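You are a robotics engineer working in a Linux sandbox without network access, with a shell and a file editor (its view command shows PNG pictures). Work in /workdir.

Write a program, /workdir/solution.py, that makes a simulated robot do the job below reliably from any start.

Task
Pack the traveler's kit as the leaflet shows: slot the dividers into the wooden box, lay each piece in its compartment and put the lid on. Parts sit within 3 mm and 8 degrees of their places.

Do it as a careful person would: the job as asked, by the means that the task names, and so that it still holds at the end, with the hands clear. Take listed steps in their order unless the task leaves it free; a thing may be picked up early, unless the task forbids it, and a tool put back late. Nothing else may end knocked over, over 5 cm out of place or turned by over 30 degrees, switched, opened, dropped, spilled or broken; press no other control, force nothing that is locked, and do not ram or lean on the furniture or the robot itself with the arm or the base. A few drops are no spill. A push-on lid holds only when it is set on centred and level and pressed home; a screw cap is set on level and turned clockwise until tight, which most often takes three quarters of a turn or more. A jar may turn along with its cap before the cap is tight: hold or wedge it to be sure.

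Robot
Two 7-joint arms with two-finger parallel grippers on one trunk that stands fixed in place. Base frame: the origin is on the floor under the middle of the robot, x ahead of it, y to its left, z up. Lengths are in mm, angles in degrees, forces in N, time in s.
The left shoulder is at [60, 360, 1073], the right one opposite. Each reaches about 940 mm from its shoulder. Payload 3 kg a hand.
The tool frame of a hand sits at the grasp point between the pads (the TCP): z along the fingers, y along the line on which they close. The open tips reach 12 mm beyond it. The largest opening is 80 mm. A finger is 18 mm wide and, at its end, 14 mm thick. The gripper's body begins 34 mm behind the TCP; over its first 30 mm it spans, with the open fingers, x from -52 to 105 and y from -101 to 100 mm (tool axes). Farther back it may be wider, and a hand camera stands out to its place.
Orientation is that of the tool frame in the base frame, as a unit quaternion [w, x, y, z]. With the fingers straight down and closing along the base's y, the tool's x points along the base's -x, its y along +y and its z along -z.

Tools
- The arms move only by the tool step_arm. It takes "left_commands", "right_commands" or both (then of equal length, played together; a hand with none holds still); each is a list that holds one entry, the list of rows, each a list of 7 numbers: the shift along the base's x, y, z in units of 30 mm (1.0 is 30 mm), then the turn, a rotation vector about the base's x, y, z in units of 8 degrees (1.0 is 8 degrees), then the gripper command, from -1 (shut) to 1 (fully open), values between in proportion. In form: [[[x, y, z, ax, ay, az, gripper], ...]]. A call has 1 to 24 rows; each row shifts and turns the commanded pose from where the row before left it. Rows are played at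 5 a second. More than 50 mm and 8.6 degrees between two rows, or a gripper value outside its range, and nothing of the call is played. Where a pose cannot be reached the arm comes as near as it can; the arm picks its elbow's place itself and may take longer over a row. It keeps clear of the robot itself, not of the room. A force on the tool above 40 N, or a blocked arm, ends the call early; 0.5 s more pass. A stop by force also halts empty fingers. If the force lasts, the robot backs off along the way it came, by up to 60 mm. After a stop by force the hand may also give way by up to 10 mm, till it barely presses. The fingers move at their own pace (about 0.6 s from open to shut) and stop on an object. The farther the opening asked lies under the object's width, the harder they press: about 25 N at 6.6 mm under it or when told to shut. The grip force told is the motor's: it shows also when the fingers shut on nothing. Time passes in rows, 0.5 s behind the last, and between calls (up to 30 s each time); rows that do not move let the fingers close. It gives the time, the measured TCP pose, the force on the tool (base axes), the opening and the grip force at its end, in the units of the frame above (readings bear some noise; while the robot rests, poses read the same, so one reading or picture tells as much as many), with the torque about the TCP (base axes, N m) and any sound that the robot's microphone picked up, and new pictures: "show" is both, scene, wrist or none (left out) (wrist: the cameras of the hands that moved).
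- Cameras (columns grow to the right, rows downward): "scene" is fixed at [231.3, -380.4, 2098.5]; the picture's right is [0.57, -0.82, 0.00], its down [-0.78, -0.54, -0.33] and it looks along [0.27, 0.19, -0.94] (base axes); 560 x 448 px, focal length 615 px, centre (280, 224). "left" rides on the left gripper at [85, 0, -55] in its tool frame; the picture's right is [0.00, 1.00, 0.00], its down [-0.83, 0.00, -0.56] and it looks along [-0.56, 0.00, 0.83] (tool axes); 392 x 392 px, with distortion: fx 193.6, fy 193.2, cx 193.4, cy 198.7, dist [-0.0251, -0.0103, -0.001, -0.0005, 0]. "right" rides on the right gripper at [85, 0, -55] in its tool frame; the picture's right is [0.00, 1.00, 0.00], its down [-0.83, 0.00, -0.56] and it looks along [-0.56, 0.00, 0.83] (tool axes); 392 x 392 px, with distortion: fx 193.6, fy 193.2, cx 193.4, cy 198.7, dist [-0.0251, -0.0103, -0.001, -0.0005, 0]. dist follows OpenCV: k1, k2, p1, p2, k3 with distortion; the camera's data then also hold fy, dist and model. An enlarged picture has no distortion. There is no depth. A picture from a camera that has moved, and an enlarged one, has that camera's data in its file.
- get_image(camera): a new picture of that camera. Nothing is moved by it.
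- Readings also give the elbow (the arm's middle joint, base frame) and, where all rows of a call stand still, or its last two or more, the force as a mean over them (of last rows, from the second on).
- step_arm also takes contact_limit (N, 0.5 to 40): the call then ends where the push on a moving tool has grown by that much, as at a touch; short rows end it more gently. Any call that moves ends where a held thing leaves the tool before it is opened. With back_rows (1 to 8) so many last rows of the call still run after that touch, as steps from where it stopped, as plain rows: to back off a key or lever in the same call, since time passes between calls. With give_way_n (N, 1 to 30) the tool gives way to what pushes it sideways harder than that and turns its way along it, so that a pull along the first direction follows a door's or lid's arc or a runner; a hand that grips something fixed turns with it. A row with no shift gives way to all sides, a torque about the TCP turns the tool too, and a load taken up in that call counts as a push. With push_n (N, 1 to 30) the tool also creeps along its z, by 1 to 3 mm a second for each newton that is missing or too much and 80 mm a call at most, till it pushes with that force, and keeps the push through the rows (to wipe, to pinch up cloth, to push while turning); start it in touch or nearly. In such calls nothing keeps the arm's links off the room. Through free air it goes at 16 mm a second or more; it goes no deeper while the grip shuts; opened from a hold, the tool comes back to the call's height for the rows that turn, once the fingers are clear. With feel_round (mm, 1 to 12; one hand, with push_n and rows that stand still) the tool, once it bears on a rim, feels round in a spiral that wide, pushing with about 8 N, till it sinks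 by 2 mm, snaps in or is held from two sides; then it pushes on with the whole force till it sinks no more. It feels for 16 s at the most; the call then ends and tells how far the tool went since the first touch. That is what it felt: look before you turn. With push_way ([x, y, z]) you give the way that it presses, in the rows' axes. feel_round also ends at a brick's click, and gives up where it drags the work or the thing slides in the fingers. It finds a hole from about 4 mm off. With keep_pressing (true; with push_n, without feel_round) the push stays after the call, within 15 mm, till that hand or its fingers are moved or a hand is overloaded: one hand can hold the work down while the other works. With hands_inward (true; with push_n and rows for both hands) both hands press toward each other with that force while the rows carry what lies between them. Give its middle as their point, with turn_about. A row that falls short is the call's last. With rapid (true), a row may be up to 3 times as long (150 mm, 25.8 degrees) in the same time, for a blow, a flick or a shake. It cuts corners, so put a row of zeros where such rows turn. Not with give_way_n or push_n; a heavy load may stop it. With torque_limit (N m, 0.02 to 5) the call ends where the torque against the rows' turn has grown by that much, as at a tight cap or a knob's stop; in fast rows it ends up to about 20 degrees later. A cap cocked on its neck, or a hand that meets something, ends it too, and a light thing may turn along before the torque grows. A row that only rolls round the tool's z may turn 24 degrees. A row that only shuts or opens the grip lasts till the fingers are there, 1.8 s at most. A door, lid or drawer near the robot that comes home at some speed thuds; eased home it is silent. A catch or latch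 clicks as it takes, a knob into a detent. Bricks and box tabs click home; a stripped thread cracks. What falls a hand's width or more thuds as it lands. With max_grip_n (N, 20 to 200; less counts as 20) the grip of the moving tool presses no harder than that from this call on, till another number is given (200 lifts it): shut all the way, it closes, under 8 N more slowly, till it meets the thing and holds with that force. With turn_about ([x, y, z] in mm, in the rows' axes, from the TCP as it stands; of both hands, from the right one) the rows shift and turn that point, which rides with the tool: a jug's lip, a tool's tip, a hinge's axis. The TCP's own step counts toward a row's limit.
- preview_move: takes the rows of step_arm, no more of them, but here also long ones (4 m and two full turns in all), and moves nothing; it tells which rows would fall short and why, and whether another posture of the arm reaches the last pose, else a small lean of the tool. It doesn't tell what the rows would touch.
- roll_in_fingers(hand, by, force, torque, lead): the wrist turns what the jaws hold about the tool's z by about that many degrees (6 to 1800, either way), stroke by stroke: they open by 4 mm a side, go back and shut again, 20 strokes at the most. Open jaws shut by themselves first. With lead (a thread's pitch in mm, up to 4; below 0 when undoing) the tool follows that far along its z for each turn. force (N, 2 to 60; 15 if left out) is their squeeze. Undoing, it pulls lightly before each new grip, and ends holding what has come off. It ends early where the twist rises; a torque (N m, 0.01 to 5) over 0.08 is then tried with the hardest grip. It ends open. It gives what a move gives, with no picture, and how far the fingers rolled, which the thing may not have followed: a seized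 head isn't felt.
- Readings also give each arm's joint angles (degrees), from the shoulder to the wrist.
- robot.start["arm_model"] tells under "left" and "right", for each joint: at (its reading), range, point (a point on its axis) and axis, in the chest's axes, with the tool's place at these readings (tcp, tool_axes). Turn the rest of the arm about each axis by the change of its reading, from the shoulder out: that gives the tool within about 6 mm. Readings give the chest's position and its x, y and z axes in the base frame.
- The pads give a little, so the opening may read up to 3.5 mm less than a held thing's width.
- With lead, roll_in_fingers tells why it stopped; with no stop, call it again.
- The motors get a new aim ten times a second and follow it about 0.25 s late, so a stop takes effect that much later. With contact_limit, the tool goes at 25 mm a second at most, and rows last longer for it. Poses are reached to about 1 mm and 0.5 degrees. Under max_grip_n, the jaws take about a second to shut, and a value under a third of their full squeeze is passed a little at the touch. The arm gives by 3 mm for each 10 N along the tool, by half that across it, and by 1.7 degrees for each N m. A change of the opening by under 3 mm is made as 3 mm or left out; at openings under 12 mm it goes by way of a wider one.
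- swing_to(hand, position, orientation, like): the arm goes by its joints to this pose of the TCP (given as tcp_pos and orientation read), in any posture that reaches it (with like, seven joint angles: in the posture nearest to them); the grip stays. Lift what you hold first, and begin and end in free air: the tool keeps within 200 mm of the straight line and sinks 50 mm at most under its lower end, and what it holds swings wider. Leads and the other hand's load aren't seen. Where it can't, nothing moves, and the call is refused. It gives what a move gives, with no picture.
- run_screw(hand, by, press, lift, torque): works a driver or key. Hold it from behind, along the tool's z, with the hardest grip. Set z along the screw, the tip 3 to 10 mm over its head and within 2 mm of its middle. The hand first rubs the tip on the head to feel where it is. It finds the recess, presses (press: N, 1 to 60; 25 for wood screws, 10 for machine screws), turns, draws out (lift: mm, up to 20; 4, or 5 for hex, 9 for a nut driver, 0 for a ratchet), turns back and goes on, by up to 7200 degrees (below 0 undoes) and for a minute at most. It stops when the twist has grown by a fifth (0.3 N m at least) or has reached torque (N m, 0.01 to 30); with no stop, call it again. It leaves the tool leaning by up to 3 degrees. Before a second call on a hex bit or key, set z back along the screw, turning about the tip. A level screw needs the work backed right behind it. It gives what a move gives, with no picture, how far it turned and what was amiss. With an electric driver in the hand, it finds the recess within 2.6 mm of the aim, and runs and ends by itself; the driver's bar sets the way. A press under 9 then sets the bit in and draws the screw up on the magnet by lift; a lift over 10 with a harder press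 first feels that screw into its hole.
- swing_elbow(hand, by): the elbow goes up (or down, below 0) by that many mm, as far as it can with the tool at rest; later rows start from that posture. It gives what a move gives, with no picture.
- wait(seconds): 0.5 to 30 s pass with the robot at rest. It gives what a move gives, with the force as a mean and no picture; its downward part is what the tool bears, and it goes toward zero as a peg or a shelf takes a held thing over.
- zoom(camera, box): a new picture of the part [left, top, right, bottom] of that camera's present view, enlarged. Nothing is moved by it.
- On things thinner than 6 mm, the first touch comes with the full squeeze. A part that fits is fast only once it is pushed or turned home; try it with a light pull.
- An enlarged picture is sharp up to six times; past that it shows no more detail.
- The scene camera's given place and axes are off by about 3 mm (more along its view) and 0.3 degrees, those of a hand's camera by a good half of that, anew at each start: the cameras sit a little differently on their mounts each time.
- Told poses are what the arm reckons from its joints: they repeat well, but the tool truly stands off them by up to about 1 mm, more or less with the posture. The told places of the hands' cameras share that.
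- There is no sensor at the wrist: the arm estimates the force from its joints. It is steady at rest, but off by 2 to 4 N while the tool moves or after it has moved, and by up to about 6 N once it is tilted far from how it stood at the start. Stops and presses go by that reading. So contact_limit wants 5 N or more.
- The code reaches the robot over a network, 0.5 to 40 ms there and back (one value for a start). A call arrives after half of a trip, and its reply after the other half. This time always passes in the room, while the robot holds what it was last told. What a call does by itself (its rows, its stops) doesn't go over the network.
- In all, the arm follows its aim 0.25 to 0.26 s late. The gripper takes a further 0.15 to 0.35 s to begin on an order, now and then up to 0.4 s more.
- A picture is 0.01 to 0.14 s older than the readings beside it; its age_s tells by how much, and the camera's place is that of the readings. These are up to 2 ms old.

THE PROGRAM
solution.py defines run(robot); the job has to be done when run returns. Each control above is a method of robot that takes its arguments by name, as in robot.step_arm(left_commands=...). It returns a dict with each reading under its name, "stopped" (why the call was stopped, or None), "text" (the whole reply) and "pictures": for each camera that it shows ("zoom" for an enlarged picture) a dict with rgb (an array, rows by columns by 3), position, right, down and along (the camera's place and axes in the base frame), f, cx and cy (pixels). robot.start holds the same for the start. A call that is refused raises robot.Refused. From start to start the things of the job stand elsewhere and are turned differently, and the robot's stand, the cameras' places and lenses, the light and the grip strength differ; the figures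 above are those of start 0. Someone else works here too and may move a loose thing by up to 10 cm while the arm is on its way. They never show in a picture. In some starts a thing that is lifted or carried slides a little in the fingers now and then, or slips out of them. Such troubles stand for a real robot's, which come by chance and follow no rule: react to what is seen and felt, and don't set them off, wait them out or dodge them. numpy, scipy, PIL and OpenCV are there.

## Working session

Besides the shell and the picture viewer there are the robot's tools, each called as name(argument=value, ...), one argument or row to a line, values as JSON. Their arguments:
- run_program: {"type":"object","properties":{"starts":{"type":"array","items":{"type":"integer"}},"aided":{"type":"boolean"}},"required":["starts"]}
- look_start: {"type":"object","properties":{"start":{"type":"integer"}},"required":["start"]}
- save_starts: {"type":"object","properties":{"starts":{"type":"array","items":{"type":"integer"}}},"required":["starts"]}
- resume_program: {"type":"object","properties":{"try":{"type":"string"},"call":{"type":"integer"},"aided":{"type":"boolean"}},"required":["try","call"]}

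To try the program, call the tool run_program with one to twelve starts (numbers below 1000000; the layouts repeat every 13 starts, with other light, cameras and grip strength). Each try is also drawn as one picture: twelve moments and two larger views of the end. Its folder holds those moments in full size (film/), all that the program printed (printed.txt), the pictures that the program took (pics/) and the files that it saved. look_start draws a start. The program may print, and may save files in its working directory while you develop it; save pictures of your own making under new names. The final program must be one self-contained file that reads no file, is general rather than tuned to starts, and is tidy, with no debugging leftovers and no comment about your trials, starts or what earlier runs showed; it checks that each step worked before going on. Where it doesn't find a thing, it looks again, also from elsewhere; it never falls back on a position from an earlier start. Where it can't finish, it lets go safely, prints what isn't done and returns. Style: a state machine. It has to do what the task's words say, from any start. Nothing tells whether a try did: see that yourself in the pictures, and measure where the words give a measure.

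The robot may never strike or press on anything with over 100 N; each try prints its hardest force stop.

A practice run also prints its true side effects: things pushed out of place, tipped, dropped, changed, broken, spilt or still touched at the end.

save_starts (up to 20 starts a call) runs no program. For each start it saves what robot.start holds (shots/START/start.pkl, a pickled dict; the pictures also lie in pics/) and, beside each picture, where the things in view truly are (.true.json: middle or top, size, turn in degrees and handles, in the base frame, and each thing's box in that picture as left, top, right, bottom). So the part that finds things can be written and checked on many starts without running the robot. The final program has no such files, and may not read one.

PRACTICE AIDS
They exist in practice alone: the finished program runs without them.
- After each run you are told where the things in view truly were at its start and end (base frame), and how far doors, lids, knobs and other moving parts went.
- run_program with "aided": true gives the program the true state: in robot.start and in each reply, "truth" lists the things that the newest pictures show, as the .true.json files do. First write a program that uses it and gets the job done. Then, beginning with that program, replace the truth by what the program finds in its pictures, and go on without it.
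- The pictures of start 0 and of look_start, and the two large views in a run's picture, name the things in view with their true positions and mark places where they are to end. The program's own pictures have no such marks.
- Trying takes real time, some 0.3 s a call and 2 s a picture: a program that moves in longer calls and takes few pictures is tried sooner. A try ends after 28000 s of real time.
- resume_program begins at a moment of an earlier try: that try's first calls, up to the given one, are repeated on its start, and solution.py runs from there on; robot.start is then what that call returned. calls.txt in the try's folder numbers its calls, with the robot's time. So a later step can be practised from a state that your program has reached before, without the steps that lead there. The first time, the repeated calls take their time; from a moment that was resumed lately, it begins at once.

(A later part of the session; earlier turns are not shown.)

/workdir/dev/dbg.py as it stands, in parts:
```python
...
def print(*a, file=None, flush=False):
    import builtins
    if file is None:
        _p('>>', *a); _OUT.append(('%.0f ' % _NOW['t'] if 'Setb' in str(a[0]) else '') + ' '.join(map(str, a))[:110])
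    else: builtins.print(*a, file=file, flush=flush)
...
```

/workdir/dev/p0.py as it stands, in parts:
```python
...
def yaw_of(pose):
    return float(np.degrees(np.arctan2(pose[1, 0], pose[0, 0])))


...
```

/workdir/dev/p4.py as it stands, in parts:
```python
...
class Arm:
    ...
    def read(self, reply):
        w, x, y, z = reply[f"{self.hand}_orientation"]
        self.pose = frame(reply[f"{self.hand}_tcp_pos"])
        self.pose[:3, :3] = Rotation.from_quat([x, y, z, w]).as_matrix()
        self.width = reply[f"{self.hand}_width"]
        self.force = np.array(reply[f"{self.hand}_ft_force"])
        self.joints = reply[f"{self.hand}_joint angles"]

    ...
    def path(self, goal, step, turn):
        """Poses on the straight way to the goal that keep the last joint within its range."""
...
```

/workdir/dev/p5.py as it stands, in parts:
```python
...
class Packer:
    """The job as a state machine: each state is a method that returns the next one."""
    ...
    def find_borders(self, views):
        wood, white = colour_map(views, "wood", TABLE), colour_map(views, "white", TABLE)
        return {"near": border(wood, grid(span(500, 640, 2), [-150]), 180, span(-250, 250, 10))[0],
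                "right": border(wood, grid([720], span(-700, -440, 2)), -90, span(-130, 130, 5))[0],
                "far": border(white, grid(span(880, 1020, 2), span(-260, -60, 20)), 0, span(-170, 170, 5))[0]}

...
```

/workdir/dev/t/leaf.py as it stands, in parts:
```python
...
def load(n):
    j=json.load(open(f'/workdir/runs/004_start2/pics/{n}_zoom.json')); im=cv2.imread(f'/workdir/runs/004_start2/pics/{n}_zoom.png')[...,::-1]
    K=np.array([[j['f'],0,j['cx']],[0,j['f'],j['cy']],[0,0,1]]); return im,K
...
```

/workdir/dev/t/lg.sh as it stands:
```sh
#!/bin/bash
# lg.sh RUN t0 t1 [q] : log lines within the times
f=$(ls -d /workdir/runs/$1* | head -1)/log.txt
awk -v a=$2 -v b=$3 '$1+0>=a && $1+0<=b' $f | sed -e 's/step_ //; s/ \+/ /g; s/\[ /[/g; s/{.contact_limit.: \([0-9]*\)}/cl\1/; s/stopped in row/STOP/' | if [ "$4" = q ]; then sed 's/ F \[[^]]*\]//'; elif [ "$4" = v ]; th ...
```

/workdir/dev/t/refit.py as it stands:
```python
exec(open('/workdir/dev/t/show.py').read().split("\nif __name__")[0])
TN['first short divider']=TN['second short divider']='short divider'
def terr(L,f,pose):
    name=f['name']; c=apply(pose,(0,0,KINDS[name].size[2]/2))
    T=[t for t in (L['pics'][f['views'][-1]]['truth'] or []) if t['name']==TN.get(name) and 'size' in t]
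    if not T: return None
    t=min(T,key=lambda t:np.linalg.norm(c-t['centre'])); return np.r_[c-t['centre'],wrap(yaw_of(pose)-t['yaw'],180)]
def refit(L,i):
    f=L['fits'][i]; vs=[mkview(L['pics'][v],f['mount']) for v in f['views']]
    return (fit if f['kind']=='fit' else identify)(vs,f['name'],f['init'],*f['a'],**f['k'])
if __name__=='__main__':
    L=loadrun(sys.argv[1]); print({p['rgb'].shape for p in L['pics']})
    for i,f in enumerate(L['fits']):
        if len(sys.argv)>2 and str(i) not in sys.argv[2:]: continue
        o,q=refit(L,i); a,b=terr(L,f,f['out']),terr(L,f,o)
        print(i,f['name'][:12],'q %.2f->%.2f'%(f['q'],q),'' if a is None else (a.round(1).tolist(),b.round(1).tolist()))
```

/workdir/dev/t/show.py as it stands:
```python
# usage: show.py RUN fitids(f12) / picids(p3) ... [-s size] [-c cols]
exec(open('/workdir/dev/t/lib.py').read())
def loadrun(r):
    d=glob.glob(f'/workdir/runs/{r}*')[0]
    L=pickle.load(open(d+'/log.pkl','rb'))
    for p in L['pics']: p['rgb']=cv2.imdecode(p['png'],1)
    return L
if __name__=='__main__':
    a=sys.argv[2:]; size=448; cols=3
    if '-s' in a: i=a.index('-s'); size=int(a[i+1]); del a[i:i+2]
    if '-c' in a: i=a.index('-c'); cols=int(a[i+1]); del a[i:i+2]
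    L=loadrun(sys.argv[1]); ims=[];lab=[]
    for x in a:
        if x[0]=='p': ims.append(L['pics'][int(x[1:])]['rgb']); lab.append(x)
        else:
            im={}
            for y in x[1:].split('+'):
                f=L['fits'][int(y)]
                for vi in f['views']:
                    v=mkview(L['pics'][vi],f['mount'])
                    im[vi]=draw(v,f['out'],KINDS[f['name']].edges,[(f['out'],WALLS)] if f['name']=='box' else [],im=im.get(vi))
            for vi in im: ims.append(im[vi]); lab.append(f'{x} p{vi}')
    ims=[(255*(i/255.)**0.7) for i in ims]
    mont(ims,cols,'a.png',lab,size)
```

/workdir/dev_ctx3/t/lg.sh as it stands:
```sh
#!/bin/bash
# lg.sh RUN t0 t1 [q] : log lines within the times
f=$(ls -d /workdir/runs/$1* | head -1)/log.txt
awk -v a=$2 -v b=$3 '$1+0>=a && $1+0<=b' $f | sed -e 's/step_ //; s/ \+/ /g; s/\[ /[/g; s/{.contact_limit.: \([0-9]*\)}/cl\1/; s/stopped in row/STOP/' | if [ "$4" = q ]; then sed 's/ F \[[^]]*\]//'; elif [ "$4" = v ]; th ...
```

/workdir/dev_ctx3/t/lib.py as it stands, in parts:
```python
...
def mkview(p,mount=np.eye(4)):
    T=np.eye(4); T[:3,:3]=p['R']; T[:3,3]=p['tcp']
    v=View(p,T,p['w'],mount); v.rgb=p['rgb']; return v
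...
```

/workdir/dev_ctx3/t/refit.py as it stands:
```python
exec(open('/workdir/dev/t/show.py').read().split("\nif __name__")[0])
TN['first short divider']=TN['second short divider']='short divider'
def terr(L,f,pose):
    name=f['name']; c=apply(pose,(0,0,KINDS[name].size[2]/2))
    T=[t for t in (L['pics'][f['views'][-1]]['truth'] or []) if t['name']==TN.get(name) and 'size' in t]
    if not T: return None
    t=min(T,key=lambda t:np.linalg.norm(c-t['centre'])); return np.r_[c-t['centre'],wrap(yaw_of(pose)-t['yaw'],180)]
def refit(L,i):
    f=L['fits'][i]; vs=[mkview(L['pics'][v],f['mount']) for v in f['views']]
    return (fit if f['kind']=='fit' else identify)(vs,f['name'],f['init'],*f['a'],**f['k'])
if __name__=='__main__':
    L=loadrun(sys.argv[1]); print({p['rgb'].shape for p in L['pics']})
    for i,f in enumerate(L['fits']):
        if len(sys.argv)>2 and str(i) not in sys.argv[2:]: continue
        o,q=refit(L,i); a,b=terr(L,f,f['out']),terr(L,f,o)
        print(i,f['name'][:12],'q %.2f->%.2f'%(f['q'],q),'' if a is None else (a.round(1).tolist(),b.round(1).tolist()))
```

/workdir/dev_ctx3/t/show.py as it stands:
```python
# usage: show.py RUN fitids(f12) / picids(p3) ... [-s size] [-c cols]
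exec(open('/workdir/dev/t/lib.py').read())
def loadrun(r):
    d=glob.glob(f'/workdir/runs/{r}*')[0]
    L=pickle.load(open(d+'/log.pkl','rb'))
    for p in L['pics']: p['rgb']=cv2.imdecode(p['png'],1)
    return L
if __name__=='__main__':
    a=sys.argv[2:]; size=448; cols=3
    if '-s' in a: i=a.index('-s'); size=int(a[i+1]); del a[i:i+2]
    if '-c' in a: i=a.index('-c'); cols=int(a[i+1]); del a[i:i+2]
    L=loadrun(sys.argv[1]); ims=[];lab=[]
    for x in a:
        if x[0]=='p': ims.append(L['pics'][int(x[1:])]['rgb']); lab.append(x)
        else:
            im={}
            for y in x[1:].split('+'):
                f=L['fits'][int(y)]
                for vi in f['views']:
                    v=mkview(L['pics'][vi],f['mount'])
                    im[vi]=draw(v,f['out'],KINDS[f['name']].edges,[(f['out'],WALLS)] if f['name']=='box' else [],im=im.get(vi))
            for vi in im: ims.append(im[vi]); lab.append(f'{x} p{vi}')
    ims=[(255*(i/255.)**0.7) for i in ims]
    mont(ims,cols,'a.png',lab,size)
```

run_program(
  starts=[17,19,21,22,24,27,29,33],
  aided=true,
)

```text
start 17: the program ran to its end; ended at 682 s after 543 calls; force stops 0; side effects: none; picture: runs/023_start17/film.png
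truly, at the start (base frame, mm): keepsake box middle [740.0, -222.0, 760.0], turned -91.0 degrees; long divider middle [683.0, 70.0, 755.0], turned -88.0 degrees; short divider middle [615.0, 68.0, 755.0], turned -88.0 degrees; short divider middle [649.0, 69.0, 755.0], turned -88.0 degrees; bee seal tin middle [881.0, -251.0, 748.0], turned 26.0 degrees; tree seal tin middle [606.0, -402.0, 748.0], turned -94.0 degrees; teal washi tape middle [809.0, -517.0, 747.0], turned 174.0 degrees; postage stamp box middle [644.0, -583.0, 748.0], turned 174.0 degrees; pink ticket bundle middle [856.0, -423.0, 748.0], turned 136.0 degrees; manila tag bundle middle [683.0, -411.0, 747.0], turned 3.0 degrees; red washi tape middle [780.0, -452.0, 747.0], turned 159.0 degrees; little brass key middle [609.0, -237.0, 753.0], turned -112.0 degrees; keepsake box lid middle [823.0, 61.0, 756.0], turned -94.0 degrees; divider rest middle [649.0, 69.0, 746.0], turned -88.0 degrees; teal box left front ear middle [607.0, 287.0, 741.0], turned to -0.0 degrees (shut 90.0, open 0.0); teal box inner wall middle [735.0, 227.0, 741.0], turned to -0.0 degrees (shut 90.0, open 0.0)
truly, at the end (base frame, mm): keepsake box middle [736.0, -226.0, 760.0], turned -91.0 degrees; long divider middle [736.0, -226.0, 756.0], turned -91.0 degrees; short divider middle [735.0, -250.0, 756.0], turned 179.0 degrees; short divider middle [736.0, -181.0, 756.0], turned 179.0 degrees; bee seal tin middle [771.0, -146.0, 753.0], turned -90.0 degrees; pink ticket bundle middle [770.0, -296.0, 753.0], turned -91.0 degrees; red washi tape middle [770.0, -217.0, 767.0], turned 69.0 degrees; little brass key middle [702.0, -297.0, 762.0], turned -91.0 degrees; keepsake box lid middle [735.0, -227.0, 790.0],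 turned 89.0 degrees; key rest middle [609.0, -235.0, 745.0], turned -112.0 degrees; teal box left side middle [606.0, 389.0, 741.0], turned to 0.0 degrees (shut 90.0, open 0.0); teal box left back ear middle [607.0, 490.0, 741.0], turned to 0.0 degrees (shut 90.0, open 0.0); teal box left front ear middle [607.0, 287.0, 741.0], turned to -0.0 degrees (shut 90.0, open 0.0); teal box middle [735.0, 389.0, 741.0], turned 0.0 degrees; teal box back wall middle [735.0, 491.0, 741.0], turned to -0.0 degrees (shut 90.0, open 0.0)
truly, parts that move: teal box left front ear turns from 90 (shut) to 0 (open) degrees: -0 at the start, -0 to -0 on the way, -0 at the end; teal box inner wall turns from 90 (shut) to 0 (open) degrees: -0 at the start, -0 to -0 on the way, -0 at the end; teal box left side turns from 90 (shut) to 0 (open) degrees: 0 at the start, 0 to 0 on the way, 0 at the end; teal box left back ear turns from 90 (shut) to 0 (open) degrees: 0 at the start, 0 to 0 on the way, 0 at the end; teal box wall top turns from 90 (shut) to 0 (open) degrees: -0 at the start, -0 to -0 on the way, -0 at the end; teal box back wall turns from 90 (shut) to 0 (open) degrees: -0 at the start, -0 to -0 on the way, -0 at the end
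274 tree [ 2.  -1.4] 0
472 pink [3.4 0.3] 0
600 mani [1.3 1.5] 0
606 Setback: the fingertips did not meet the manila tags.
pics 120 cpu 23

start 19: the program ran to its end; ended at 728 s after 560 calls; force stops 0; side effects: none; picture: runs/023_start19/film.png
truly, at the start (base frame, mm): keepsake box middle [779.0, -116.0, 760.0], turned -89.0 degrees; long divider middle [649.0, 148.0, 755.0], turned -95.0 degrees; short divider middle [581.0, 153.0, 755.0], turned -95.0 degrees; short divider middle [615.0, 150.0, 755.0], turned -95.0 degrees; bee seal tin middle [877.0, -448.0, 748.0], turned -18.0 degrees; tree seal tin middle [652.0, -458.0, 748.0], turned 31.0 degrees; teal washi tape middle [839.0, -312.0, 747.0], turned 142.0 degrees; postage stamp box middle [589.0, -70.0, 748.0], turned 90.0 degrees; pink ticket bundle middle [564.0, -194.0, 748.0], turned -109.0 degrees; manila tag bundle middle [763.0, -392.0, 747.0], turned 30.0 degrees; red washi tape middle [911.0, -113.0, 747.0], turned 125.0 degrees; little brass key middle [643.0, -159.0, 753.0], turned -80.0 degrees; keepsake box lid middle [805.0, 152.0, 756.0], turned -77.0 degrees; divider rest middle [615.0, 150.0, 746.0], turned -95.0 degrees; teal box inner wall middle [735.0, 327.0, 741.0], turned to -0.0 degrees (shut 90.0, open 0.0); teal box left front ear middle [607.0, 387.0, 741.0], turned to -0.0 degrees (shut 90.0, open 0.0)
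truly, at the end (base frame, mm): keepsake box middle [746.0, -116.0, 760.0], turned -79.0 degrees; long divider middle [745.0, -117.0, 756.0], turned -79.0 degrees; short divider middle [750.0, -140.0, 756.0], turned -169.0 degrees; short divider middle [737.0, -73.0, 756.0], turned -169.0 degrees; teal washi tape middle [778.0, -99.0, 752.0], turned 64.0 degrees; postage stamp box middle [710.0, -114.0, 753.0], turned -79.0 degrees; pink ticket bundle middle [793.0, -177.0, 753.0], turned -78.0 degrees; little brass key middle [726.0, -193.0, 762.0], turned -79.0 degrees; keepsake box lid middle [746.0, -116.0, 790.0], turned -79.0 degrees; teal box left front ear middle [607.0, 387.0, 741.0], turned to -0.0 degrees (shut 90.0, open 0.0); teal box left side middle [606.0, 489.0, 741.0], turned to 0.0 degrees (shut 90.0, open 0.0); key rest middle [642.0, -158.0, 745.0], turned -80.0 degrees; teal box left back ear middle [607.0, 590.0, 741.0], turned to 0.0 degrees (shut 90.0, open 0.0); teal box front wall middle [735.0, 387.0, 741.0], turned to -0.0 degrees (shut 90.0, open 0.0); teal box middle [735.0, 489.0, 741.0], turned 0.0 degrees; teal box wall top middle [735.0, 357.0, 741.0], turned to -0.0 degrees (shut 90.0, open 0.0)
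truly, parts that move: teal box inner wall turns from 90 (shut) to 0 (open) degrees: -0 at the start, -0 to -0 on the way, -0 at the end; teal box left front ear turns from 90 (shut) to 0 (open) degrees: -0 at the start, -0 to -0 on the way, -0 at the end; teal box left side turns from 90 (shut) to 0 (open) degrees: 0 at the start, 0 to 0 on the way, 0 at the end; teal box left back ear turns from 90 (shut) to 0 (open) degrees: 0 at the start, 0 to 0 on the way, 0 at the end; teal box wall top turns from 90 (shut) to 0 (open) degrees: -0 at the start, -0 to -0 on the way, -0 at the end; teal box front wall turns from 90 (shut) to 0 (open) degrees: -0 at the start, -0 to -0 on the way, -0 at the end
272 bee  [-2.8  0. ] -10
288 bee  [-0.2 -0.3] -9
306 bee  [ 0.2 -0.4] -9
320 bee  [0.3 0.8] -8
335 bee  [-0.5  0.6] -7
651 bee  [-0.7  1.2] -7
pics 123 cpu 27

start 21: the program ran to its end; ended at 773 s after 603 calls; force stops 0; side effects: none; picture: runs/023_start21/film.png
truly, at the start (base frame, mm): keepsake box middle [813.0, -147.0, 760.0], turned -80.0 degrees; long divider middle [665.0, 130.0, 755.0], turned -90.0 degrees; short divider middle [597.0, 129.0, 755.0], turned -90.0 degrees; short divider middle [631.0, 129.0, 755.0], turned -90.0 degrees; bee seal tin middle [715.0, -478.0, 748.0], turned -172.0 degrees; tree seal tin middle [795.0, -369.0, 748.0], turned 5.0 degrees; teal washi tape middle [791.0, -434.0, 747.0], turned -143.0 degrees; postage stamp box middle [655.0, -57.0, 748.0], turned 104.0 degrees; pink ticket bundle middle [605.0, -291.0, 748.0], turned -173.0 degrees; manila tag bundle middle [930.0, -338.0, 747.0], turned 133.0 degrees; red washi tape middle [855.0, -444.0, 747.0], turned 23.0 degrees; little brass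 key middle [618.0, -169.0, 753.0], turned -98.0 degrees; keepsake box lid middle [805.0, 127.0, 756.0], turned -94.0 degrees; key rest middle [617.0, -168.0, 745.0], turned -98.0 degrees; divider rest middle [631.0, 129.0, 746.0], turned -90.0 degrees; teal box left front ear middle [607.0, 387.0, 741.0], turned to -0.0 degrees (shut 90.0, open 0.0)
truly, at the end (base frame, mm): keepsake box middle [765.0, -137.0, 760.0], turned -84.0 degrees; long divider middle [764.0, -137.0, 756.0], turned -84.0 degrees; short divider middle [767.0, -161.0, 756.0], turned -174.0 degrees; short divider middle [760.0, -92.0, 756.0], turned -174.0 degrees; tree seal tin middle [723.0, -61.0, 753.0], turned -85.0 degrees; teal washi tape middle [798.0, -124.0, 752.0], turned 132.0 degrees; postage stamp box middle [729.0, -128.0, 753.0], turned -84.0 degrees; pink ticket bundle middle [806.0, -203.0, 753.0], turned -84.0 degrees; manila tag bundle middle [737.0, -207.0, 752.0], turned -84.0 degrees; red washi tape middle [798.0, -124.0, 767.0], turned -60.0 degrees; little brass key middle [739.0, -210.0, 762.0], turned -85.0 degrees; keepsake box lid middle [765.0, -137.0, 790.0], turned -84.0 degrees; key rest middle [617.0, -168.0, 745.0], turned -98.0 degrees; teal box left front ear middle [607.0, 387.0, 741.0], turned to -0.0 degrees (shut 90.0, open 0.0); teal box left side middle [606.0, 489.0, 741.0], turned to 0.0 degrees (shut 90.0, open 0.0); teal box left back ear middle [607.0, 590.0, 741.0], turned to 0.0 degrees (shut 90.0, open 0.0)
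truly, parts that move: teal box left front ear turns from 90 (shut) to 0 (open) degrees: -0 at the start, -0 to -0 on the way, -0 at the end; teal box left side turns from 90 (shut) to 0 (open) degrees: 0 at the start, 0 to 0 on the way, 0 at the end; teal box left back ear turns from 90 (shut) to 0 (open) degrees: 0 at the start, 0 to 0 on the way, 0 at the end; teal box inner wall turns from 90 (shut) to 0 (open) degrees: -0 at the start, -0 to -0 on the way, -0 at the end; teal box wall top turns from 90 (shut) to 0 (open) degrees: -0 at the start, -0 to -0 on the way, -0 at the end
283 bee  [-1.  -1.9] 7
539 mani [-3.  -0.1] 0
653 Setback: the fingertips did not meet the manila tags.
677 stam [ 2.5 -0.7] 0
pics 128 cpu 27

start 22: the program ran to its end; ended at 703 s after 533 calls; force stops 0; side effects: none; picture: runs/023_start22/film.png
truly, at the start (base frame, mm): keepsake box middle [778.0, -140.0, 760.0], turned 78.0 degrees; long divider middle [670.0, 150.0, 755.0], turned -97.0 degrees; short divider middle [602.0, 159.0, 755.0], turned -97.0 degrees; short divider middle [636.0, 155.0, 755.0], turned -97.0 degrees; bee seal tin middle [915.0, -200.0, 748.0], turned 169.0 degrees; tree seal tin middle [600.0, -487.0, 748.0], turned 44.0 degrees; teal washi tape middle [673.0, -336.0, 747.0], turned -7.0 degrees; postage stamp box middle [802.0, -320.0, 748.0], turned 177.0 degrees; pink ticket bundle middle [592.0, -380.0, 748.0], turned 179.0 degrees; manila tag bundle middle [900.0, -484.0, 747.0], turned -163.0 degrees; red washi tape middle [711.0, -440.0, 747.0], turned 116.0 degrees; little brass key middle [587.0, -82.0, 753.0], turned -78.0 degrees; keepsake box lid middle [805.0, 138.0, 756.0], turned -91.0 degrees; divider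 rest middle [636.0, 155.0, 746.0], turned -97.0 degrees; key rest middle [586.0, -81.0, 745.0], turned -78.0 degrees; teal box left front ear middle [607.0, 387.0, 741.0], turned to -0.0 degrees (shut 90.0, open 0.0)
truly, at the end (base frame, mm): keepsake box middle [739.0, -132.0, 760.0], turned 92.0 degrees; long divider middle [739.0, -132.0, 756.0], turned 92.0 degrees; short divider middle [740.0, -177.0, 756.0], turned -178.0 degrees; short divider middle [738.0, -108.0, 756.0], turned -178.0 degrees; teal washi tape middle [705.0, -144.0, 752.0], turned 86.0 degrees; postage stamp box middle [774.0, -142.0, 753.0], turned 91.0 degrees; pink ticket bundle middle [702.0, -64.0, 753.0], turned 91.0 degrees; manila tag bundle middle [770.0, -63.0, 752.0], turned 92.0 degrees; red washi tape middle [705.0, -144.0, 767.0], turned -152.0 degrees; little brass key middle [770.0, -62.0, 762.0], turned 91.0 degrees; keepsake box lid middle [739.0, -132.0, 790.0], turned -88.0 degrees; teal box left front ear middle [607.0, 387.0, 741.0], turned to -0.0 degrees (shut 90.0, open 0.0); teal box left side middle [606.0, 489.0, 741.0], turned to 0.0 degrees (shut 90.0, open 0.0); key rest middle [586.0, -81.0, 745.0], turned -78.0 degrees; teal box front wall middle [735.0, 387.0, 741.0], turned to -0.0 degrees (shut 90.0, open 0.0); teal box middle [735.0, 489.0, 741.0], turned 0.0 degrees
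truly, parts that move: teal box left front ear turns from 90 (shut) to 0 (open) degrees: -0 at the start, -0 to -0 on the way, -0 at the end; teal box left side turns from 90 (shut) to 0 (open) degrees: 0 at the start, 0 to 0 on the way, 0 at the end; teal box front wall turns from 90 (shut) to 0 (open) degrees: -0 at the start, -0 to -0 on the way, -0 at the end; teal box inner wall turns from 90 (shut) to 0 (open) degrees: -0 at the start, -0 to -0 on the way, -0 at the end; teal box wall top turns from 90 (shut) to 0 (open) degrees: -0 at the start, -0 to -0 on the way, -0 at the end

pics 114 cpu 23

start 24: the program ran to its end; ended at 678 s after 520 calls; force stops 5, the hardest at 40 N; side effects: none; picture: runs/023_start24/film.png
truly, at the start (base frame, mm): keepsake box middle [800.0, -153.0, 760.0], turned 43.0 degrees; long divider middle [637.0, 121.0, 755.0], turned -89.0 degrees; short divider middle [569.0, 120.0, 755.0], turned -89.0 degrees; short divider middle [603.0, 120.0, 755.0], turned -89.0 degrees; bee seal tin middle [570.0, -193.0, 748.0], turned -122.0 degrees; tree seal tin middle [805.0, -473.0, 748.0], turned 10.0 degrees; teal washi tape middle [684.0, -462.0, 747.0], turned -25.0 degrees; postage stamp box middle [651.0, -357.0, 748.0], turned 68.0 degrees; pink ticket bundle middle [609.0, -70.0, 748.0], turned 13.0 degrees; manila tag bundle middle [883.0, -423.0, 747.0], turned 5.0 degrees; red washi tape middle [842.0, -347.0, 747.0], turned -36.0 degrees; little brass key middle [631.0, -161.0, 753.0], turned -90.0 degrees; keepsake box lid middle [810.0, 127.0, 756.0], turned -96.0 degrees; divider rest middle [603.0, 120.0, 746.0], turned -89.0 degrees; key rest middle [630.0, -160.0, 745.0], turned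 -90.0 degrees
truly, at the end (base frame, mm): keepsake box middle [758.0, -131.0, 760.0], turned 89.0 degrees; long divider middle [758.0, -131.0, 756.0], turned 89.0 degrees; short divider middle [758.0, -107.0, 756.0], turned 179.0 degrees; short divider middle [757.0, -176.0, 756.0], turned 179.0 degrees; bee seal tin middle [720.0, -211.0, 753.0], turned 88.0 degrees; tree seal tin middle [791.0, -212.0, 753.0], turned 88.0 degrees; teal washi tape middle [725.0, -142.0, 752.0], turned 153.0 degrees; postage stamp box middle [792.0, -143.0, 753.0], turned 89.0 degrees; pink ticket bundle middle [726.0, -62.0, 753.0], turned 89.0 degrees; manila tag bundle middle [832.0, -449.0, 747.0], turned 2.0 degrees; red washi tape middle [842.0, -347.0, 747.0], turned -36.0 degrees; little brass key middle [631.0, -161.0, 753.0], turned -90.0 degrees; keepsake box lid middle [810.0, 127.0, 756.0], turned -96.0 degrees; teal box left front ear middle [607.0, 387.0, 741.0], turned to -0.0 degrees (shut 90.0, open 0.0); teal box left side middle [606.0, 489.0, 741.0], turned to 0.0 degrees (shut 90.0, open 0.0); key rest middle [630.0, -160.0, 745.0], turned -90.0 degrees
truly, parts that move: teal box left front ear turns from 90 (shut) to 0 (open) degrees: -0 at the start, -0 to -0 on the way, -0 at the end; teal box left side turns from 90 (shut) to 0 (open) degrees: 0 at the start, 0 to 0 on the way, 0 at the end; teal box left back ear turns from 90 (shut) to 0 (open) degrees: 0 at the start, 0 to 0 on the way, 0 at the end; teal box inner wall turns from 90 (shut) to 0 (open) degrees: -0 at the start, -0 to -0 on the way, -0 at the end; teal box wall top turns from 90 (shut) to 0 (open) degrees: -0 at the start, -0 to -0 on the way, -0 at the end
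269 Setback: the tree tin is not where it was.
330 Setback: the tree tin is not where it was.
406 Setback: the fingers found no teal tape.
437 Setback: the right arm was stopped: stopped in row 4 (right hand): the force on the tool passed its limit at 4
582 Setback: the right arm was stopped: stopped in row 2 (right hand): the force on the tool passed its limit at 4
625 Setback: the right arm was stopped: stopped in row 3 (right hand): the force on the tool passed its limit at 4
671 Setback: the right arm was stopped: stopped in row 2 (right hand): the force on the tool passed its limit at 4
672 Setback: the right arm was stopped: stopped in row 5 (right hand): the force on the tool passed its limit at 4
Not done: manila tags, red tape, key, lid
pics 103 cpu 30

start 27: the program ran to its end; ended at 1000 s after 762 calls; force stops 0; side effects: none; picture: runs/023_start27/film.png
truly, at the start (base frame, mm): keepsake box middle [795.0, -131.0, 760.0], turned -92.0 degrees; long divider middle [671.0, 136.0, 755.0], turned -79.0 degrees; short divider middle [605.0, 123.0, 755.0], turned -79.0 degrees; short divider middle [638.0, 130.0, 755.0], turned -79.0 degrees; bee seal tin middle [896.0, -335.0, 748.0], turned 111.0 degrees; tree seal tin middle [833.0, -459.0, 748.0], turned 161.0 degrees; teal washi tape middle [913.0, -122.0, 747.0], turned 162.0 degrees; postage stamp box middle [613.0, -37.0, 748.0], turned -133.0 degrees; pink ticket bundle middle [627.0, -424.0, 748.0], turned 36.0 degrees; manila tag bundle middle [781.0, -364.0, 747.0], turned -44.0 degrees; red washi tape middle [600.0, -257.0, 747.0], turned -128.0 degrees; little brass key middle [671.0, -240.0, 753.0], turned -73.0 degrees; keepsake box lid middle [824.0,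 148.0, 756.0], turned -105.0 degrees; divider rest middle [638.0, 130.0, 746.0], turned -79.0 degrees; key rest middle [670.0, -239.0, 745.0], turned -73.0 degrees; teal box left front ear middle [607.0, 387.0, 741.0], turned to -0.0 degrees (shut 90.0, open 0.0)
truly, at the end (base frame, mm): keepsake box middle [745.0, -148.0, 760.0], turned -57.0 degrees; long divider middle [745.0, -148.0, 756.0], turned -57.0 degrees; short divider middle [758.0, -168.0, 756.0], turned -146.0 degrees; short divider middle [720.0, -111.0, 756.0], turned -147.0 degrees; bee seal tin middle [729.0, -64.0, 753.0], turned -56.0 degrees; tree seal tin middle [672.0, -102.0, 753.0], turned -57.0 degrees; teal washi tape middle [767.0, -121.0, 752.0], turned -105.0 degrees; postage stamp box middle [711.0, -158.0, 753.0], turned -56.0 degrees; pink ticket bundle middle [812.0, -185.0, 753.0], turned -57.0 degrees; manila tag bundle middle [755.0, -225.0, 752.0], turned -56.0 degrees; red washi tape middle [767.0, -120.0, 767.0], turned 176.0 degrees; little brass key middle [757.0, -226.0, 762.0], turned -57.0 degrees; keepsake box lid middle [827.0, 147.0, 756.0], turned -105.0 degrees; key rest middle [670.0, -239.0, 745.0], turned -73.0 degrees; teal box left front ear middle [607.0, 387.0, 741.0], turned to -0.0 degrees (shut 90.0, open 0.0); teal box left side middle [606.0, 489.0, 741.0], turned to 0.0 degrees (shut 90.0, open 0.0)
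truly, parts that move: teal box left front ear turns from 90 (shut) to 0 (open) degrees: -0 at the start, -0 to -0 on the way, -0 at the end; teal box left side turns from 90 (shut) to 0 (open) degrees: 0 at the start, 0 to 0 on the way, 0 at the end; teal box inner wall turns from 90 (shut) to 0 (open) degrees: -0 at the start, -0 to -0 on the way, -0 at the end; teal box wall top turns from 90 (shut) to 0 (open) degrees: -0 at the start, -0 to -0 on the way, -0 at the end; teal box left back ear turns from 90 (shut) to 0 (open) degrees: 0 at the start, 0 to 0 on the way, 0 at the end
117 Setback: the long divider is not seen in the fingers.
338 bee  [0.5 2.4] 0
391 tree [ 2.3 -1.1] 0
410 Setback: no way to the teal tape was found.
501 teal [-3. -1.] 0
752 Setback: the left arm was stopped: out of reach.
808 Setback: the left arm was stopped: out of reach.
866 Setback: the left arm was stopped: out of reach.
924 Setback: the left arm was stopped: out of reach.
982 Setback: the left arm was stopped: out of reach.
Not done: lid
pics 146 cpu 52

start 29: the program ran to its end; ended at 695 s after 547 calls; force stops 0; side effects: none; picture: runs/023_start29/film.png
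truly, at the start (base frame, mm): keepsake box middle [775.0, -130.0, 760.0], turned -90.0 degrees; long divider middle [667.0, 100.0, 755.0], turned -83.0 degrees; short divider middle [600.0, 92.0, 755.0], turned -83.0 degrees; short divider middle [634.0, 96.0, 755.0], turned -83.0 degrees; bee seal tin middle [902.0, -206.0, 748.0], turned -170.0 degrees; tree seal tin middle [643.0, -263.0, 748.0], turned -152.0 degrees; teal washi tape middle [916.0, -462.0, 747.0], turned -75.0 degrees; postage stamp box middle [790.0, -375.0, 748.0], turned -126.0 degrees; pink ticket bundle middle [647.0, -409.0, 748.0], turned -55.0 degrees; manila tag bundle middle [857.0, -303.0, 747.0], turned 94.0 degrees; red washi tape middle [778.0, -442.0, 747.0], turned 156.0 degrees; little brass key middle [605.0, -123.0, 753.0], turned -56.0 degrees; keepsake box lid middle [799.0, 139.0, 756.0], turned -89.0 degrees; divider rest middle [634.0, 96.0, 746.0], turned -83.0 degrees; key rest middle [604.0, -123.0, 745.0], turned -56.0 degrees; teal box left front ear middle [607.0, 387.0, 741.0], turned to -0.0 degrees (shut 90.0, open 0.0)
truly, at the end (base frame, mm): keepsake box middle [751.0, -141.0, 760.0], turned -85.0 degrees; long divider middle [751.0, -141.0, 756.0], turned -85.0 degrees; short divider middle [754.0, -164.0, 756.0], turned -175.0 degrees; short divider middle [747.0, -96.0, 756.0], turned -175.0 degrees; tree seal tin middle [709.0, -65.0, 753.0], turned -86.0 degrees; teal washi tape middle [785.0, -129.0, 752.0], turned -161.0 degrees; postage stamp box middle [716.0, -134.0, 753.0], turned -84.0 degrees; manila tag bundle middle [724.0, -213.0, 752.0], turned -84.0 degrees; red washi tape middle [785.0, -128.0, 767.0], turned 71.0 degrees; little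 brass key middle [724.0, -214.0, 762.0], turned -85.0 degrees; keepsake box lid middle [752.0, -141.0, 790.0], turned -85.0 degrees; teal box left front ear middle [607.0, 387.0, 741.0], turned to -0.0 degrees (shut 90.0, open 0.0); teal box left side middle [606.0, 489.0, 741.0], turned to 0.0 degrees (shut 90.0, open 0.0); key rest middle [604.0, -123.0, 745.0], turned -56.0 degrees; teal box front wall middle [735.0, 387.0, 741.0], turned to -0.0 degrees (shut 90.0, open 0.0); teal box middle [735.0, 489.0, 741.0], turned 0.0 degrees
truly, parts that move: teal box left front ear turns from 90 (shut) to 0 (open) degrees: -0 at the start, -0 to -0 on the way, -0 at the end; teal box left side turns from 90 (shut) to 0 (open) degrees: 0 at the start, 0 to 0 on the way, 0 at the end; teal box front wall turns from 90 (shut) to 0 (open) degrees: -0 at the start, -0 to -0 on the way, -0 at the end; teal box inner wall turns from 90 (shut) to 0 (open) degrees: -0 at the start, -0 to -0 on the way, -0 at the end; teal box wall top turns from 90 (shut) to 0 (open) degrees: -0 at the start, -0 to -0 on the way, -0 at the end
316 tree [ 1.9 -0.9] 1
pics 117 cpu 26

start 33: the program ran to its end; ended at 643 s after 506 calls; force stops 8, the hardest at 40 N; side effects: none; picture: runs/023_start33/film.png
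truly, at the start (base frame, mm): keepsake box middle [782.0, -127.0, 760.0], turned -89.0 degrees; long divider middle [643.0, 134.0, 755.0], turned -95.0 degrees; short divider middle [575.0, 140.0, 755.0], turned -95.0 degrees; short divider middle [609.0, 137.0, 755.0], turned -95.0 degrees; bee seal tin middle [587.0, -448.0, 748.0], turned 6.0 degrees; tree seal tin middle [695.0, -289.0, 748.0], turned 170.0 degrees; teal washi tape middle [873.0, -305.0, 747.0], turned 47.0 degrees; postage stamp box middle [664.0, -152.0, 748.0], turned 18.0 degrees; pink ticket bundle middle [615.0, -364.0, 748.0], turned 23.0 degrees; manila tag bundle middle [720.0, -385.0, 747.0], turned -167.0 degrees; red washi tape middle [933.0, -458.0, 747.0], turned -34.0 degrees; little brass key middle [598.0, -66.0, 753.0], turned -65.0 degrees; keepsake box lid middle [792.0, 138.0, 756.0], turned -83.0 degrees; key rest middle [597.0, -65.0, 745.0], turned -65.0 degrees; divider rest middle [609.0, 137.0, 746.0], turned -95.0 degrees; teal box left front ear middle [607.0, 387.0, 741.0], turned to -0.0 degrees (shut 90.0, open 0.0)
truly, at the end (base frame, mm): keepsake box middle [768.0, -127.0, 760.0], turned -79.0 degrees; long divider middle [768.0, -127.0, 756.0], turned -79.0 degrees; short divider middle [759.0, -82.0, 756.0], turned -169.0 degrees; short divider middle [773.0, -150.0, 756.0], turned -169.0 degrees; bee seal tin middle [786.0, -42.0, 753.0], turned -78.0 degrees; tree seal tin middle [719.0, -55.0, 753.0], turned -79.0 degrees; teal washi tape middle [800.0, -109.0, 752.0], turned -32.0 degrees; postage stamp box middle [732.0, -121.0, 753.0], turned -79.0 degrees; pink ticket bundle middle [815.0, -187.0, 753.0], turned -79.0 degrees; manila tag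 bundle middle [748.0, -202.0, 752.0], turned -79.0 degrees; red washi tape middle [933.0, -458.0, 747.0], turned -34.0 degrees; little brass key middle [598.0, -66.0, 753.0], turned -65.0 degrees; keepsake box lid middle [792.0, 138.0, 756.0], turned -83.0 degrees; teal box left front ear middle [607.0, 387.0, 741.0], turned to -0.0 degrees (shut 90.0, open 0.0); teal box left side middle [606.0, 489.0, 741.0], turned to 0.0 degrees (shut 90.0, open 0.0); teal box left back ear middle [607.0, 590.0, 741.0], turned to 0.0 degrees (shut 90.0, open 0.0)
truly, parts that move: teal box left front ear turns from 90 (shut) to 0 (open) degrees: -0 at the start, -0 to -0 on the way, -0 at the end; teal box left side turns from 90 (shut) to 0 (open) degrees: 0 at the start, 0 to 0 on the way, 0 at the end; teal box left back ear turns from 90 (shut) to 0 (open) degrees: 0 at the start, 0 to 0 on the way, 0 at the end; teal box inner wall turns from 90 (shut) to 0 (open) degrees: -0 at the start, -0 to -0 on the way, -0 at the end
280 tree [-0.3  2.2] -1
467 Setback: the right arm was stopped: stopped in row 5 (right hand): the force on the tool passed its limit at 4
493 Setback: the right arm was stopped: stopped in row 4 (right hand): the force on the tool passed its limit at 4
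519 Setback: the right arm was stopped: stopped in row 5 (right hand): the force on the tool passed its limit at 4
545 Setback: the right arm was stopped: stopped in row 5 (right hand): the force on the tool passed its limit at 4
573 Setback: the right arm was stopped: stopped in row 4 (right hand): the force on the tool passed its limit at 4
598 Setback: the right arm was stopped: stopped in row 5 (right hand): the force on the tool passed its limit at 4
633 Setback: the right arm was stopped: stopped in row 3 (right hand): the force on the tool passed its limit at 4
Not done: red tape, key, lid
pics 106 cpu 30
```

```bash
cd /workdir; W=150 dev/t/lg.sh 023_start33 455 468 q; echo; W=150 dev/t/lg.sh 023_start24 428 438 q; echo;  W=150 dev/t/lg.sh 023_start24 568 583 q
```

```text
 455.7 #361 r n8 [772.1, -195.5, 880.1] yaw 53.0 lean 0.2 w 79.9 q [23, 46, -13, 80, 11, 56, -46, -268] 
 457.6 #362 r n7 [791.5, -190.6, 880.7] yaw 12.7 lean 0.0 w 79.9 q [26, 51, -19, 72, 17, 60, -8, -255] 
 458.7 #363 swing r n0 [791.7, -190.8, 880.2] yaw 13.0 lean 0.1 w 79.9 q [18, 49, -8, 72, 7, 59, -3, -278] 
 458.7 fit88 box v[79] q0.90 [769.2 -125.7 740.4] -79.4/0.0 moved [-0.9 0.2 0.4] -0.0 err [1.2 1.3 0.4] -0.4 tilt 0
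 458.7 fit89 manila tags v[80] q0.97 [748.7 -200.5 745.4] -79.7/0.0 moved [0.7 0.6 0. ] -0.3 err [0.7 1.5 0.7] -0.7 tilt 0
 458.7 off manila tags [0.7 0.6 0. ] -0.3 lean 0.0
 458.7 STATE choose manila tags
 460.1 #366 r n3 [791.5, -191.1, 955.9] yaw 13.0 lean 0.1 w 79.9 q [18, 44, -8, 70, 6, 66, -3, -283] 
 461.8 #367 r n6 [809.8, -354.2, 955.5] yaw -6.7 lean 0.2 w 79.9 q [9, 44, -12, 70, 10, 66, 2, -336] 
 462.9 #368 r n3 [824.6, -419.9, 955.4] yaw -6.5 lean 0.3 w 79.9 q [3, 49, -12, 62, 10, 70, -2, -363] 
 462.9 ident90 red tape v[81] q0.98 [932.5 -458.2 740. ] 0.0/0.0 moved [0.2 1.4 0. ] 0.0 err [-0.5 -0.2 0.5] 34.0 tilt 0
 462.9 STATE plan_packing red tape
 462.9 STATE plan_clearing red tape
 462.9 STATE fetch red tape
 464.2 #370 r n3 [810.1, -354.6, 956.3] yaw -6.5 lean 0.0 w 44.9 q [8, 44, -12, 70, 9, 66, 3, -336] 
 465.6 #371 r n4 [809.9, -354.1, 955.7] yaw -10.0 lean 17.8 w 44.9 q [13, 35, -14, 92, 8, 36, 7, -324] 
 467.4 #372 r n5 [921.2, -454.3, 955.5] yaw -10.6 lean 29.2 w 44.9 q [1, 56, -12, 60, 10, 36, 1, -370] STOP 5 (right hand): the force on the tool pass
 467.4 SETBACK the right arm was stopped: STOP 5 (right hand): the force on the tool passed its limit at 40 N (the readings are from after the stop); 
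 467.4 >> Setback: the right arm was stopped: STOP 5 (right hand): the force on the tool passed its limit at 40 N (the readings are from after the sto
 467.4 STATE recover red tape

 429.9 #320 r n7 [677.9, -422.7, 880.3] yaw -11.9 lean 0.3 w 79.5 q [0, 27, -6, 111, 4, 42, 4, -370] 
 429.9 ident94 teal tape v[65] q0.96 [634.6 -480.8 740. ] 0.0/0.0 moved [0.9 1.9 0. ] 0.0 err [-1.4 -0.8 0.5] 40.0 tilt 0
 429.9 STATE plan_packing teal tape
 429.9 STATE fetch teal tape
 431.1 #322 r n3 [677.6, -356.8, 880.6] yaw -11.9 lean 0.1 w 44.6 q [5, 26, -4, 112, 3, 42, 10, -349] 
 433.2 #323 r n8 [634.2, -356.6, 880.1] yaw -60.3 lean 0.1 w 44.6 q [13, 21, -13, 122, 8, 38, 55, -336] 
 434.5 #324 r n4 [634.2, -481.4, 880.2] yaw -60.0 lean 0.3 w 44.6 q [3, 23, -15, 119, 10, 39, 42, -371] 
 435.4 #325 r n2 [634.3, -481.3, 828.2] yaw -60.0 lean 0.3 w 44.6 q [2, 29, -13, 119, 12, 34, 40, -372] 
 435.4 fit95 teal tape v[66] q0.98 [634.2 -480.2 740. ] 0.0/0.0 moved [-0.4 0.6 0. ] 0.0 err [-1.8 -0.2 0.5] 40.0 tilt 0
 436.7 #327 r n4 [634.1, -481.5, 795.9] yaw -60.0 lean 0.1 w 44.6 q [1, 33, -12, 118, 13, 30, 39, -374] STOP 4 (right hand): the force on the tool pas
 436.7 SETBACK the right arm was stopped: STOP 4 (right hand): the force on the tool passed its limit at 40 N (the readings are from after the stop); 
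 436.7 >> Setback: the right arm was stopped: STOP 4 (right hand): the force on the tool passed its limit at 40 N (the readings are from after the sto
 436.7 STATE recover teal tape
 437.4 #328 r n1 [634.1, -481.5, 796.0] yaw -60.0 lean 0.1 w 44.6 q [1, 33, -12, 118, 13, 30, 39, -374] 

 568.6 #435 r n3 [809.9, -356.1, 879.5] yaw -4.2 lean 0.1 w 45.0 q [6, 49, -8, 73, 7, 58, 2, -342] 
 569.9 #436 r n3 [809.6, -356.6, 880.2] yaw 4.9 lean 15.2 w 45.0 q [4, 42, -4, 91, 8, 33, -10, -348] 
 571.4 #437 r n4 [879.7, -422.3, 879.8] yaw 5.0 lean 15.1 w 45.0 q [-2, 57, -4, 63, 8, 46, -14, -378] 
 572.4 #438 r n2 [880.1, -422.4, 830.5] yaw 5.0 lean 15.1 w 45.0 q [-3, 62, -3, 61, 8, 42, -14, -379] 
 572.4 fit127 manila tags v[92] q0.57 [879.7 -422.2 740. ] 4.8/0.0 moved [-2.1 -0.2 0. ] -0.1 err [-3.3 0.8 0.4] -0.2 tilt 0
 573.8 #440 r n4 [877.6, -422.4, 774.4] yaw 5.0 lean 15.1 w 45.0 q [-3, 68, -3, 58, 8, 39, -14, -381] 
 575.5 #441 r n6 [878.2, -422.2, 757.3] yaw 5.0 lean 15.2 w 45.0 q [-3, 71, -3, 56, 8, 38, -14, -381] cl10 
 577.1 #442 r n1 [878.2, -422.3, 756.3] yaw 5.0 lean 15.2 w 33.9 q [-3, 71, -3, 56, 8, 38, -14, -381] 
 578.4 #443 r n4 [878.0, -422.2, 770.9] yaw 5.0 lean 15.1 w 33.9 q [-3, 69, -3, 58, 8, 39, -14, -381] 
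 578.4 STATE stage manila tags
 579.7 #444 r n3 [878.4, -422.8, 829.6] yaw 4.9 lean 15.1 w 33.9 q [-3, 62, -3, 62, 8, 42, -14, -380] 
 580.8 #445 r n3 [828.4, -448.5, 830.0] yaw 3.0 lean 14.8 w 33.9 q [-4, 51, -3, 81, 8, 33, -15, -386] 
 581.6 #446 r n3 [828.5, -448.8, 822.5] yaw 2.6 lean 14.9 w 33.9 q [-4, 52, -4, 81, 8, 32, -15, -386] STOP 2 (right hand): the force on the tool passe
 581.6 SETBACK the right arm was stopped: STOP 2 (right hand): the force on the tool passed its limit at 40 N (the readings are from after the stop); 
 581.6 >> Setback: the right arm was stopped: STOP 2 (right hand): the force on the tool passed its limit at 40 N (the readings are from after the sto
 581.6 STATE recover manila tags
 582.7 #447 r n3 [828.9, -448.9, 823.3] yaw 2.6 lean 14.9 w 33.9 q [-4, 52, -4, 81, 8, 32, -15, -386] 
```

```bash
cd /workdir; ls runs/023_start24/film runs/023_start33/film | tr '\n' ' '; python3 - <<'E'
exec(open('/workdir/dev/t/refit.py').read().split("\nif __name")[0])
import os
for r in sorted(glob.glob('/workdir/runs/023*')+glob.glob('/workdir/runs/022*')+glob.glob('/workdir/runs/020*')):
    L=pickle.load(open(r+'/log.pkl','rb'))
    for v in range(3): L['pics'][v]['rgb']=cv2.imdecode(L['pics'][v]['png'],1)
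    vs=[mkview(L['pics'][v]) for v in range(3)]
    B=Packer.find_borders(None,vs)
    print(os.path.basename(r),int(r.split('start')[1])%13,{k:(*p[:2,3].round().tolist(),round(yaw_of(p))) for k,p in B.items()})
E
```

```text
runs/023_start24/film: 00_0s.png 01_22s.png 02_62s.png 03_86s.png 04_127s.png 05_162s.png 06_228s.png 07_283s.png 08_395s.png 09_489s.png 10_637s.png 11_678s.png  runs/023_start33/film: 00_0s.png 01_25s.png 02_69s.png 03_93s.png 04_120s.png 05_153s.png 06_213s.png 07_266s.png 08_329s.png 09_408s.png 10_562s.png 11_643s.png 020_start0 0 {'near': (552.0, -150.0, 180), 'right': (720.0, -528.0, -90), 'far': (936.0, -220.0, -1)}
020_start10 10 {'near': (552.0, -150.0, 180), 'right': (720.0, -578.0, -90), 'far': (948.0, -180.0, 0)}
020_start11 11 {'near': (548.0, -150.0, 180), 'right': (720.0, -528.0, -90), 'far': (962.0, -160.0, 0)}
020_start12 12 {'near': (550.0, -150.0, 180), 'right': (720.0, -532.0, -90), 'far': (958.0, -160.0, 1)}
020_start2 2 {'near': (552.0, -150.0, 180), 'right': (720.0, -528.0, -90), 'far': (942.0, -180.0, -3)}
020_start5 5 {'near': (552.0, -150.0, 180), 'right': (720.0, -528.0, -90), 'far': (942.0, -200.0, 3)}
020_start6 6 {'near': (550.0, -150.0, 180), 'right': (720.0, -532.0, -90), 'far': (966.0, -180.0, 0)}
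020_start7 7 {'near': (548.0, -150.0, 180), 'right': (720.0, -528.0, -90), 'far': (950.0, -140.0, 0)}
022_start14 1 {'near': (552.0, -150.0, 180), 'right': (720.0, -530.0, -90), 'far': (962.0, -180.0, 0)}
022_start16 3 {'near': (552.0, -150.0, 180), 'right': (720.0, -526.0, -90), 'far': (952.0, -160.0, 0)}
022_start17 4 {'near': (550.0, -150.0, 180), 'right': (720.0, -628.0, -90), 'far': (952.0, -240.0, -1)}
022_start19 6 {'near': (550.0, -150.0, 180), 'right': (720.0, -532.0, -90), 'far': (964.0, -160.0, 0)}
022_start20 7 {'near': (548.0, -150.0, 180), 'right': (720.0, -530.0, -90), 'far': (948.0, -160.0, 0)}
022_start21 8 {'near': (550.0, -150.0, 180), 'right': (720.0, -528.0, -90), 'far': (944.0, -60.0, 1)}
022_start22 9 {'near': (550.0, -150.0, 180), 'right': (720.0, -528.0, -90), 'far': (962.0, -160.0, 0)}
022_start24 11 {'near': (546.0, -150.0, 180), 'right': (720.0, -532.0, -90), 'far': (960.0, -140.0, -1)}
023_start17 4 {'near': (550.0, -150.0, 180), 'right': (720.0, -626.0, -91), 'far': (952.0, -240.0, -1)}
023_start19 6 {'near': (550.0, -150.0, 180), 'right': (720.0, -532.0, -90), 'far': (964.0, -180.0, 0)}
023_start21 8 {'near': (550.0, -150.0, 180), 'right': (720.0, -528.0, -90), 'far': (944.0, -60.0, 1)}
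023_start22 9 {'near': (550.0, -150.0, 180), 'right': (720.0, -530.0, -90), 'far': (962.0, -160.0, 0)}
023_start24 11 {'near': (546.0, -150.0, 180), 'right': (720.0, -532.0, -90), 'far': (960.0, -140.0, -1)}
023_start27 1 {'near': (550.0, -150.0, 180), 'right': (720.0, -528.0, -90), 'far': (960.0, -160.0, 0)}
023_start29 3 {'near': (550.0, -150.0, 180), 'right': (720.0, -532.0, -90), 'far': (950.0, -160.0, 0)}
023_start33 7 {'near': (550.0, -150.0, 180), 'right': (720.0, -530.0, -91), 'far': (954.0, -140.0, -1)}
```

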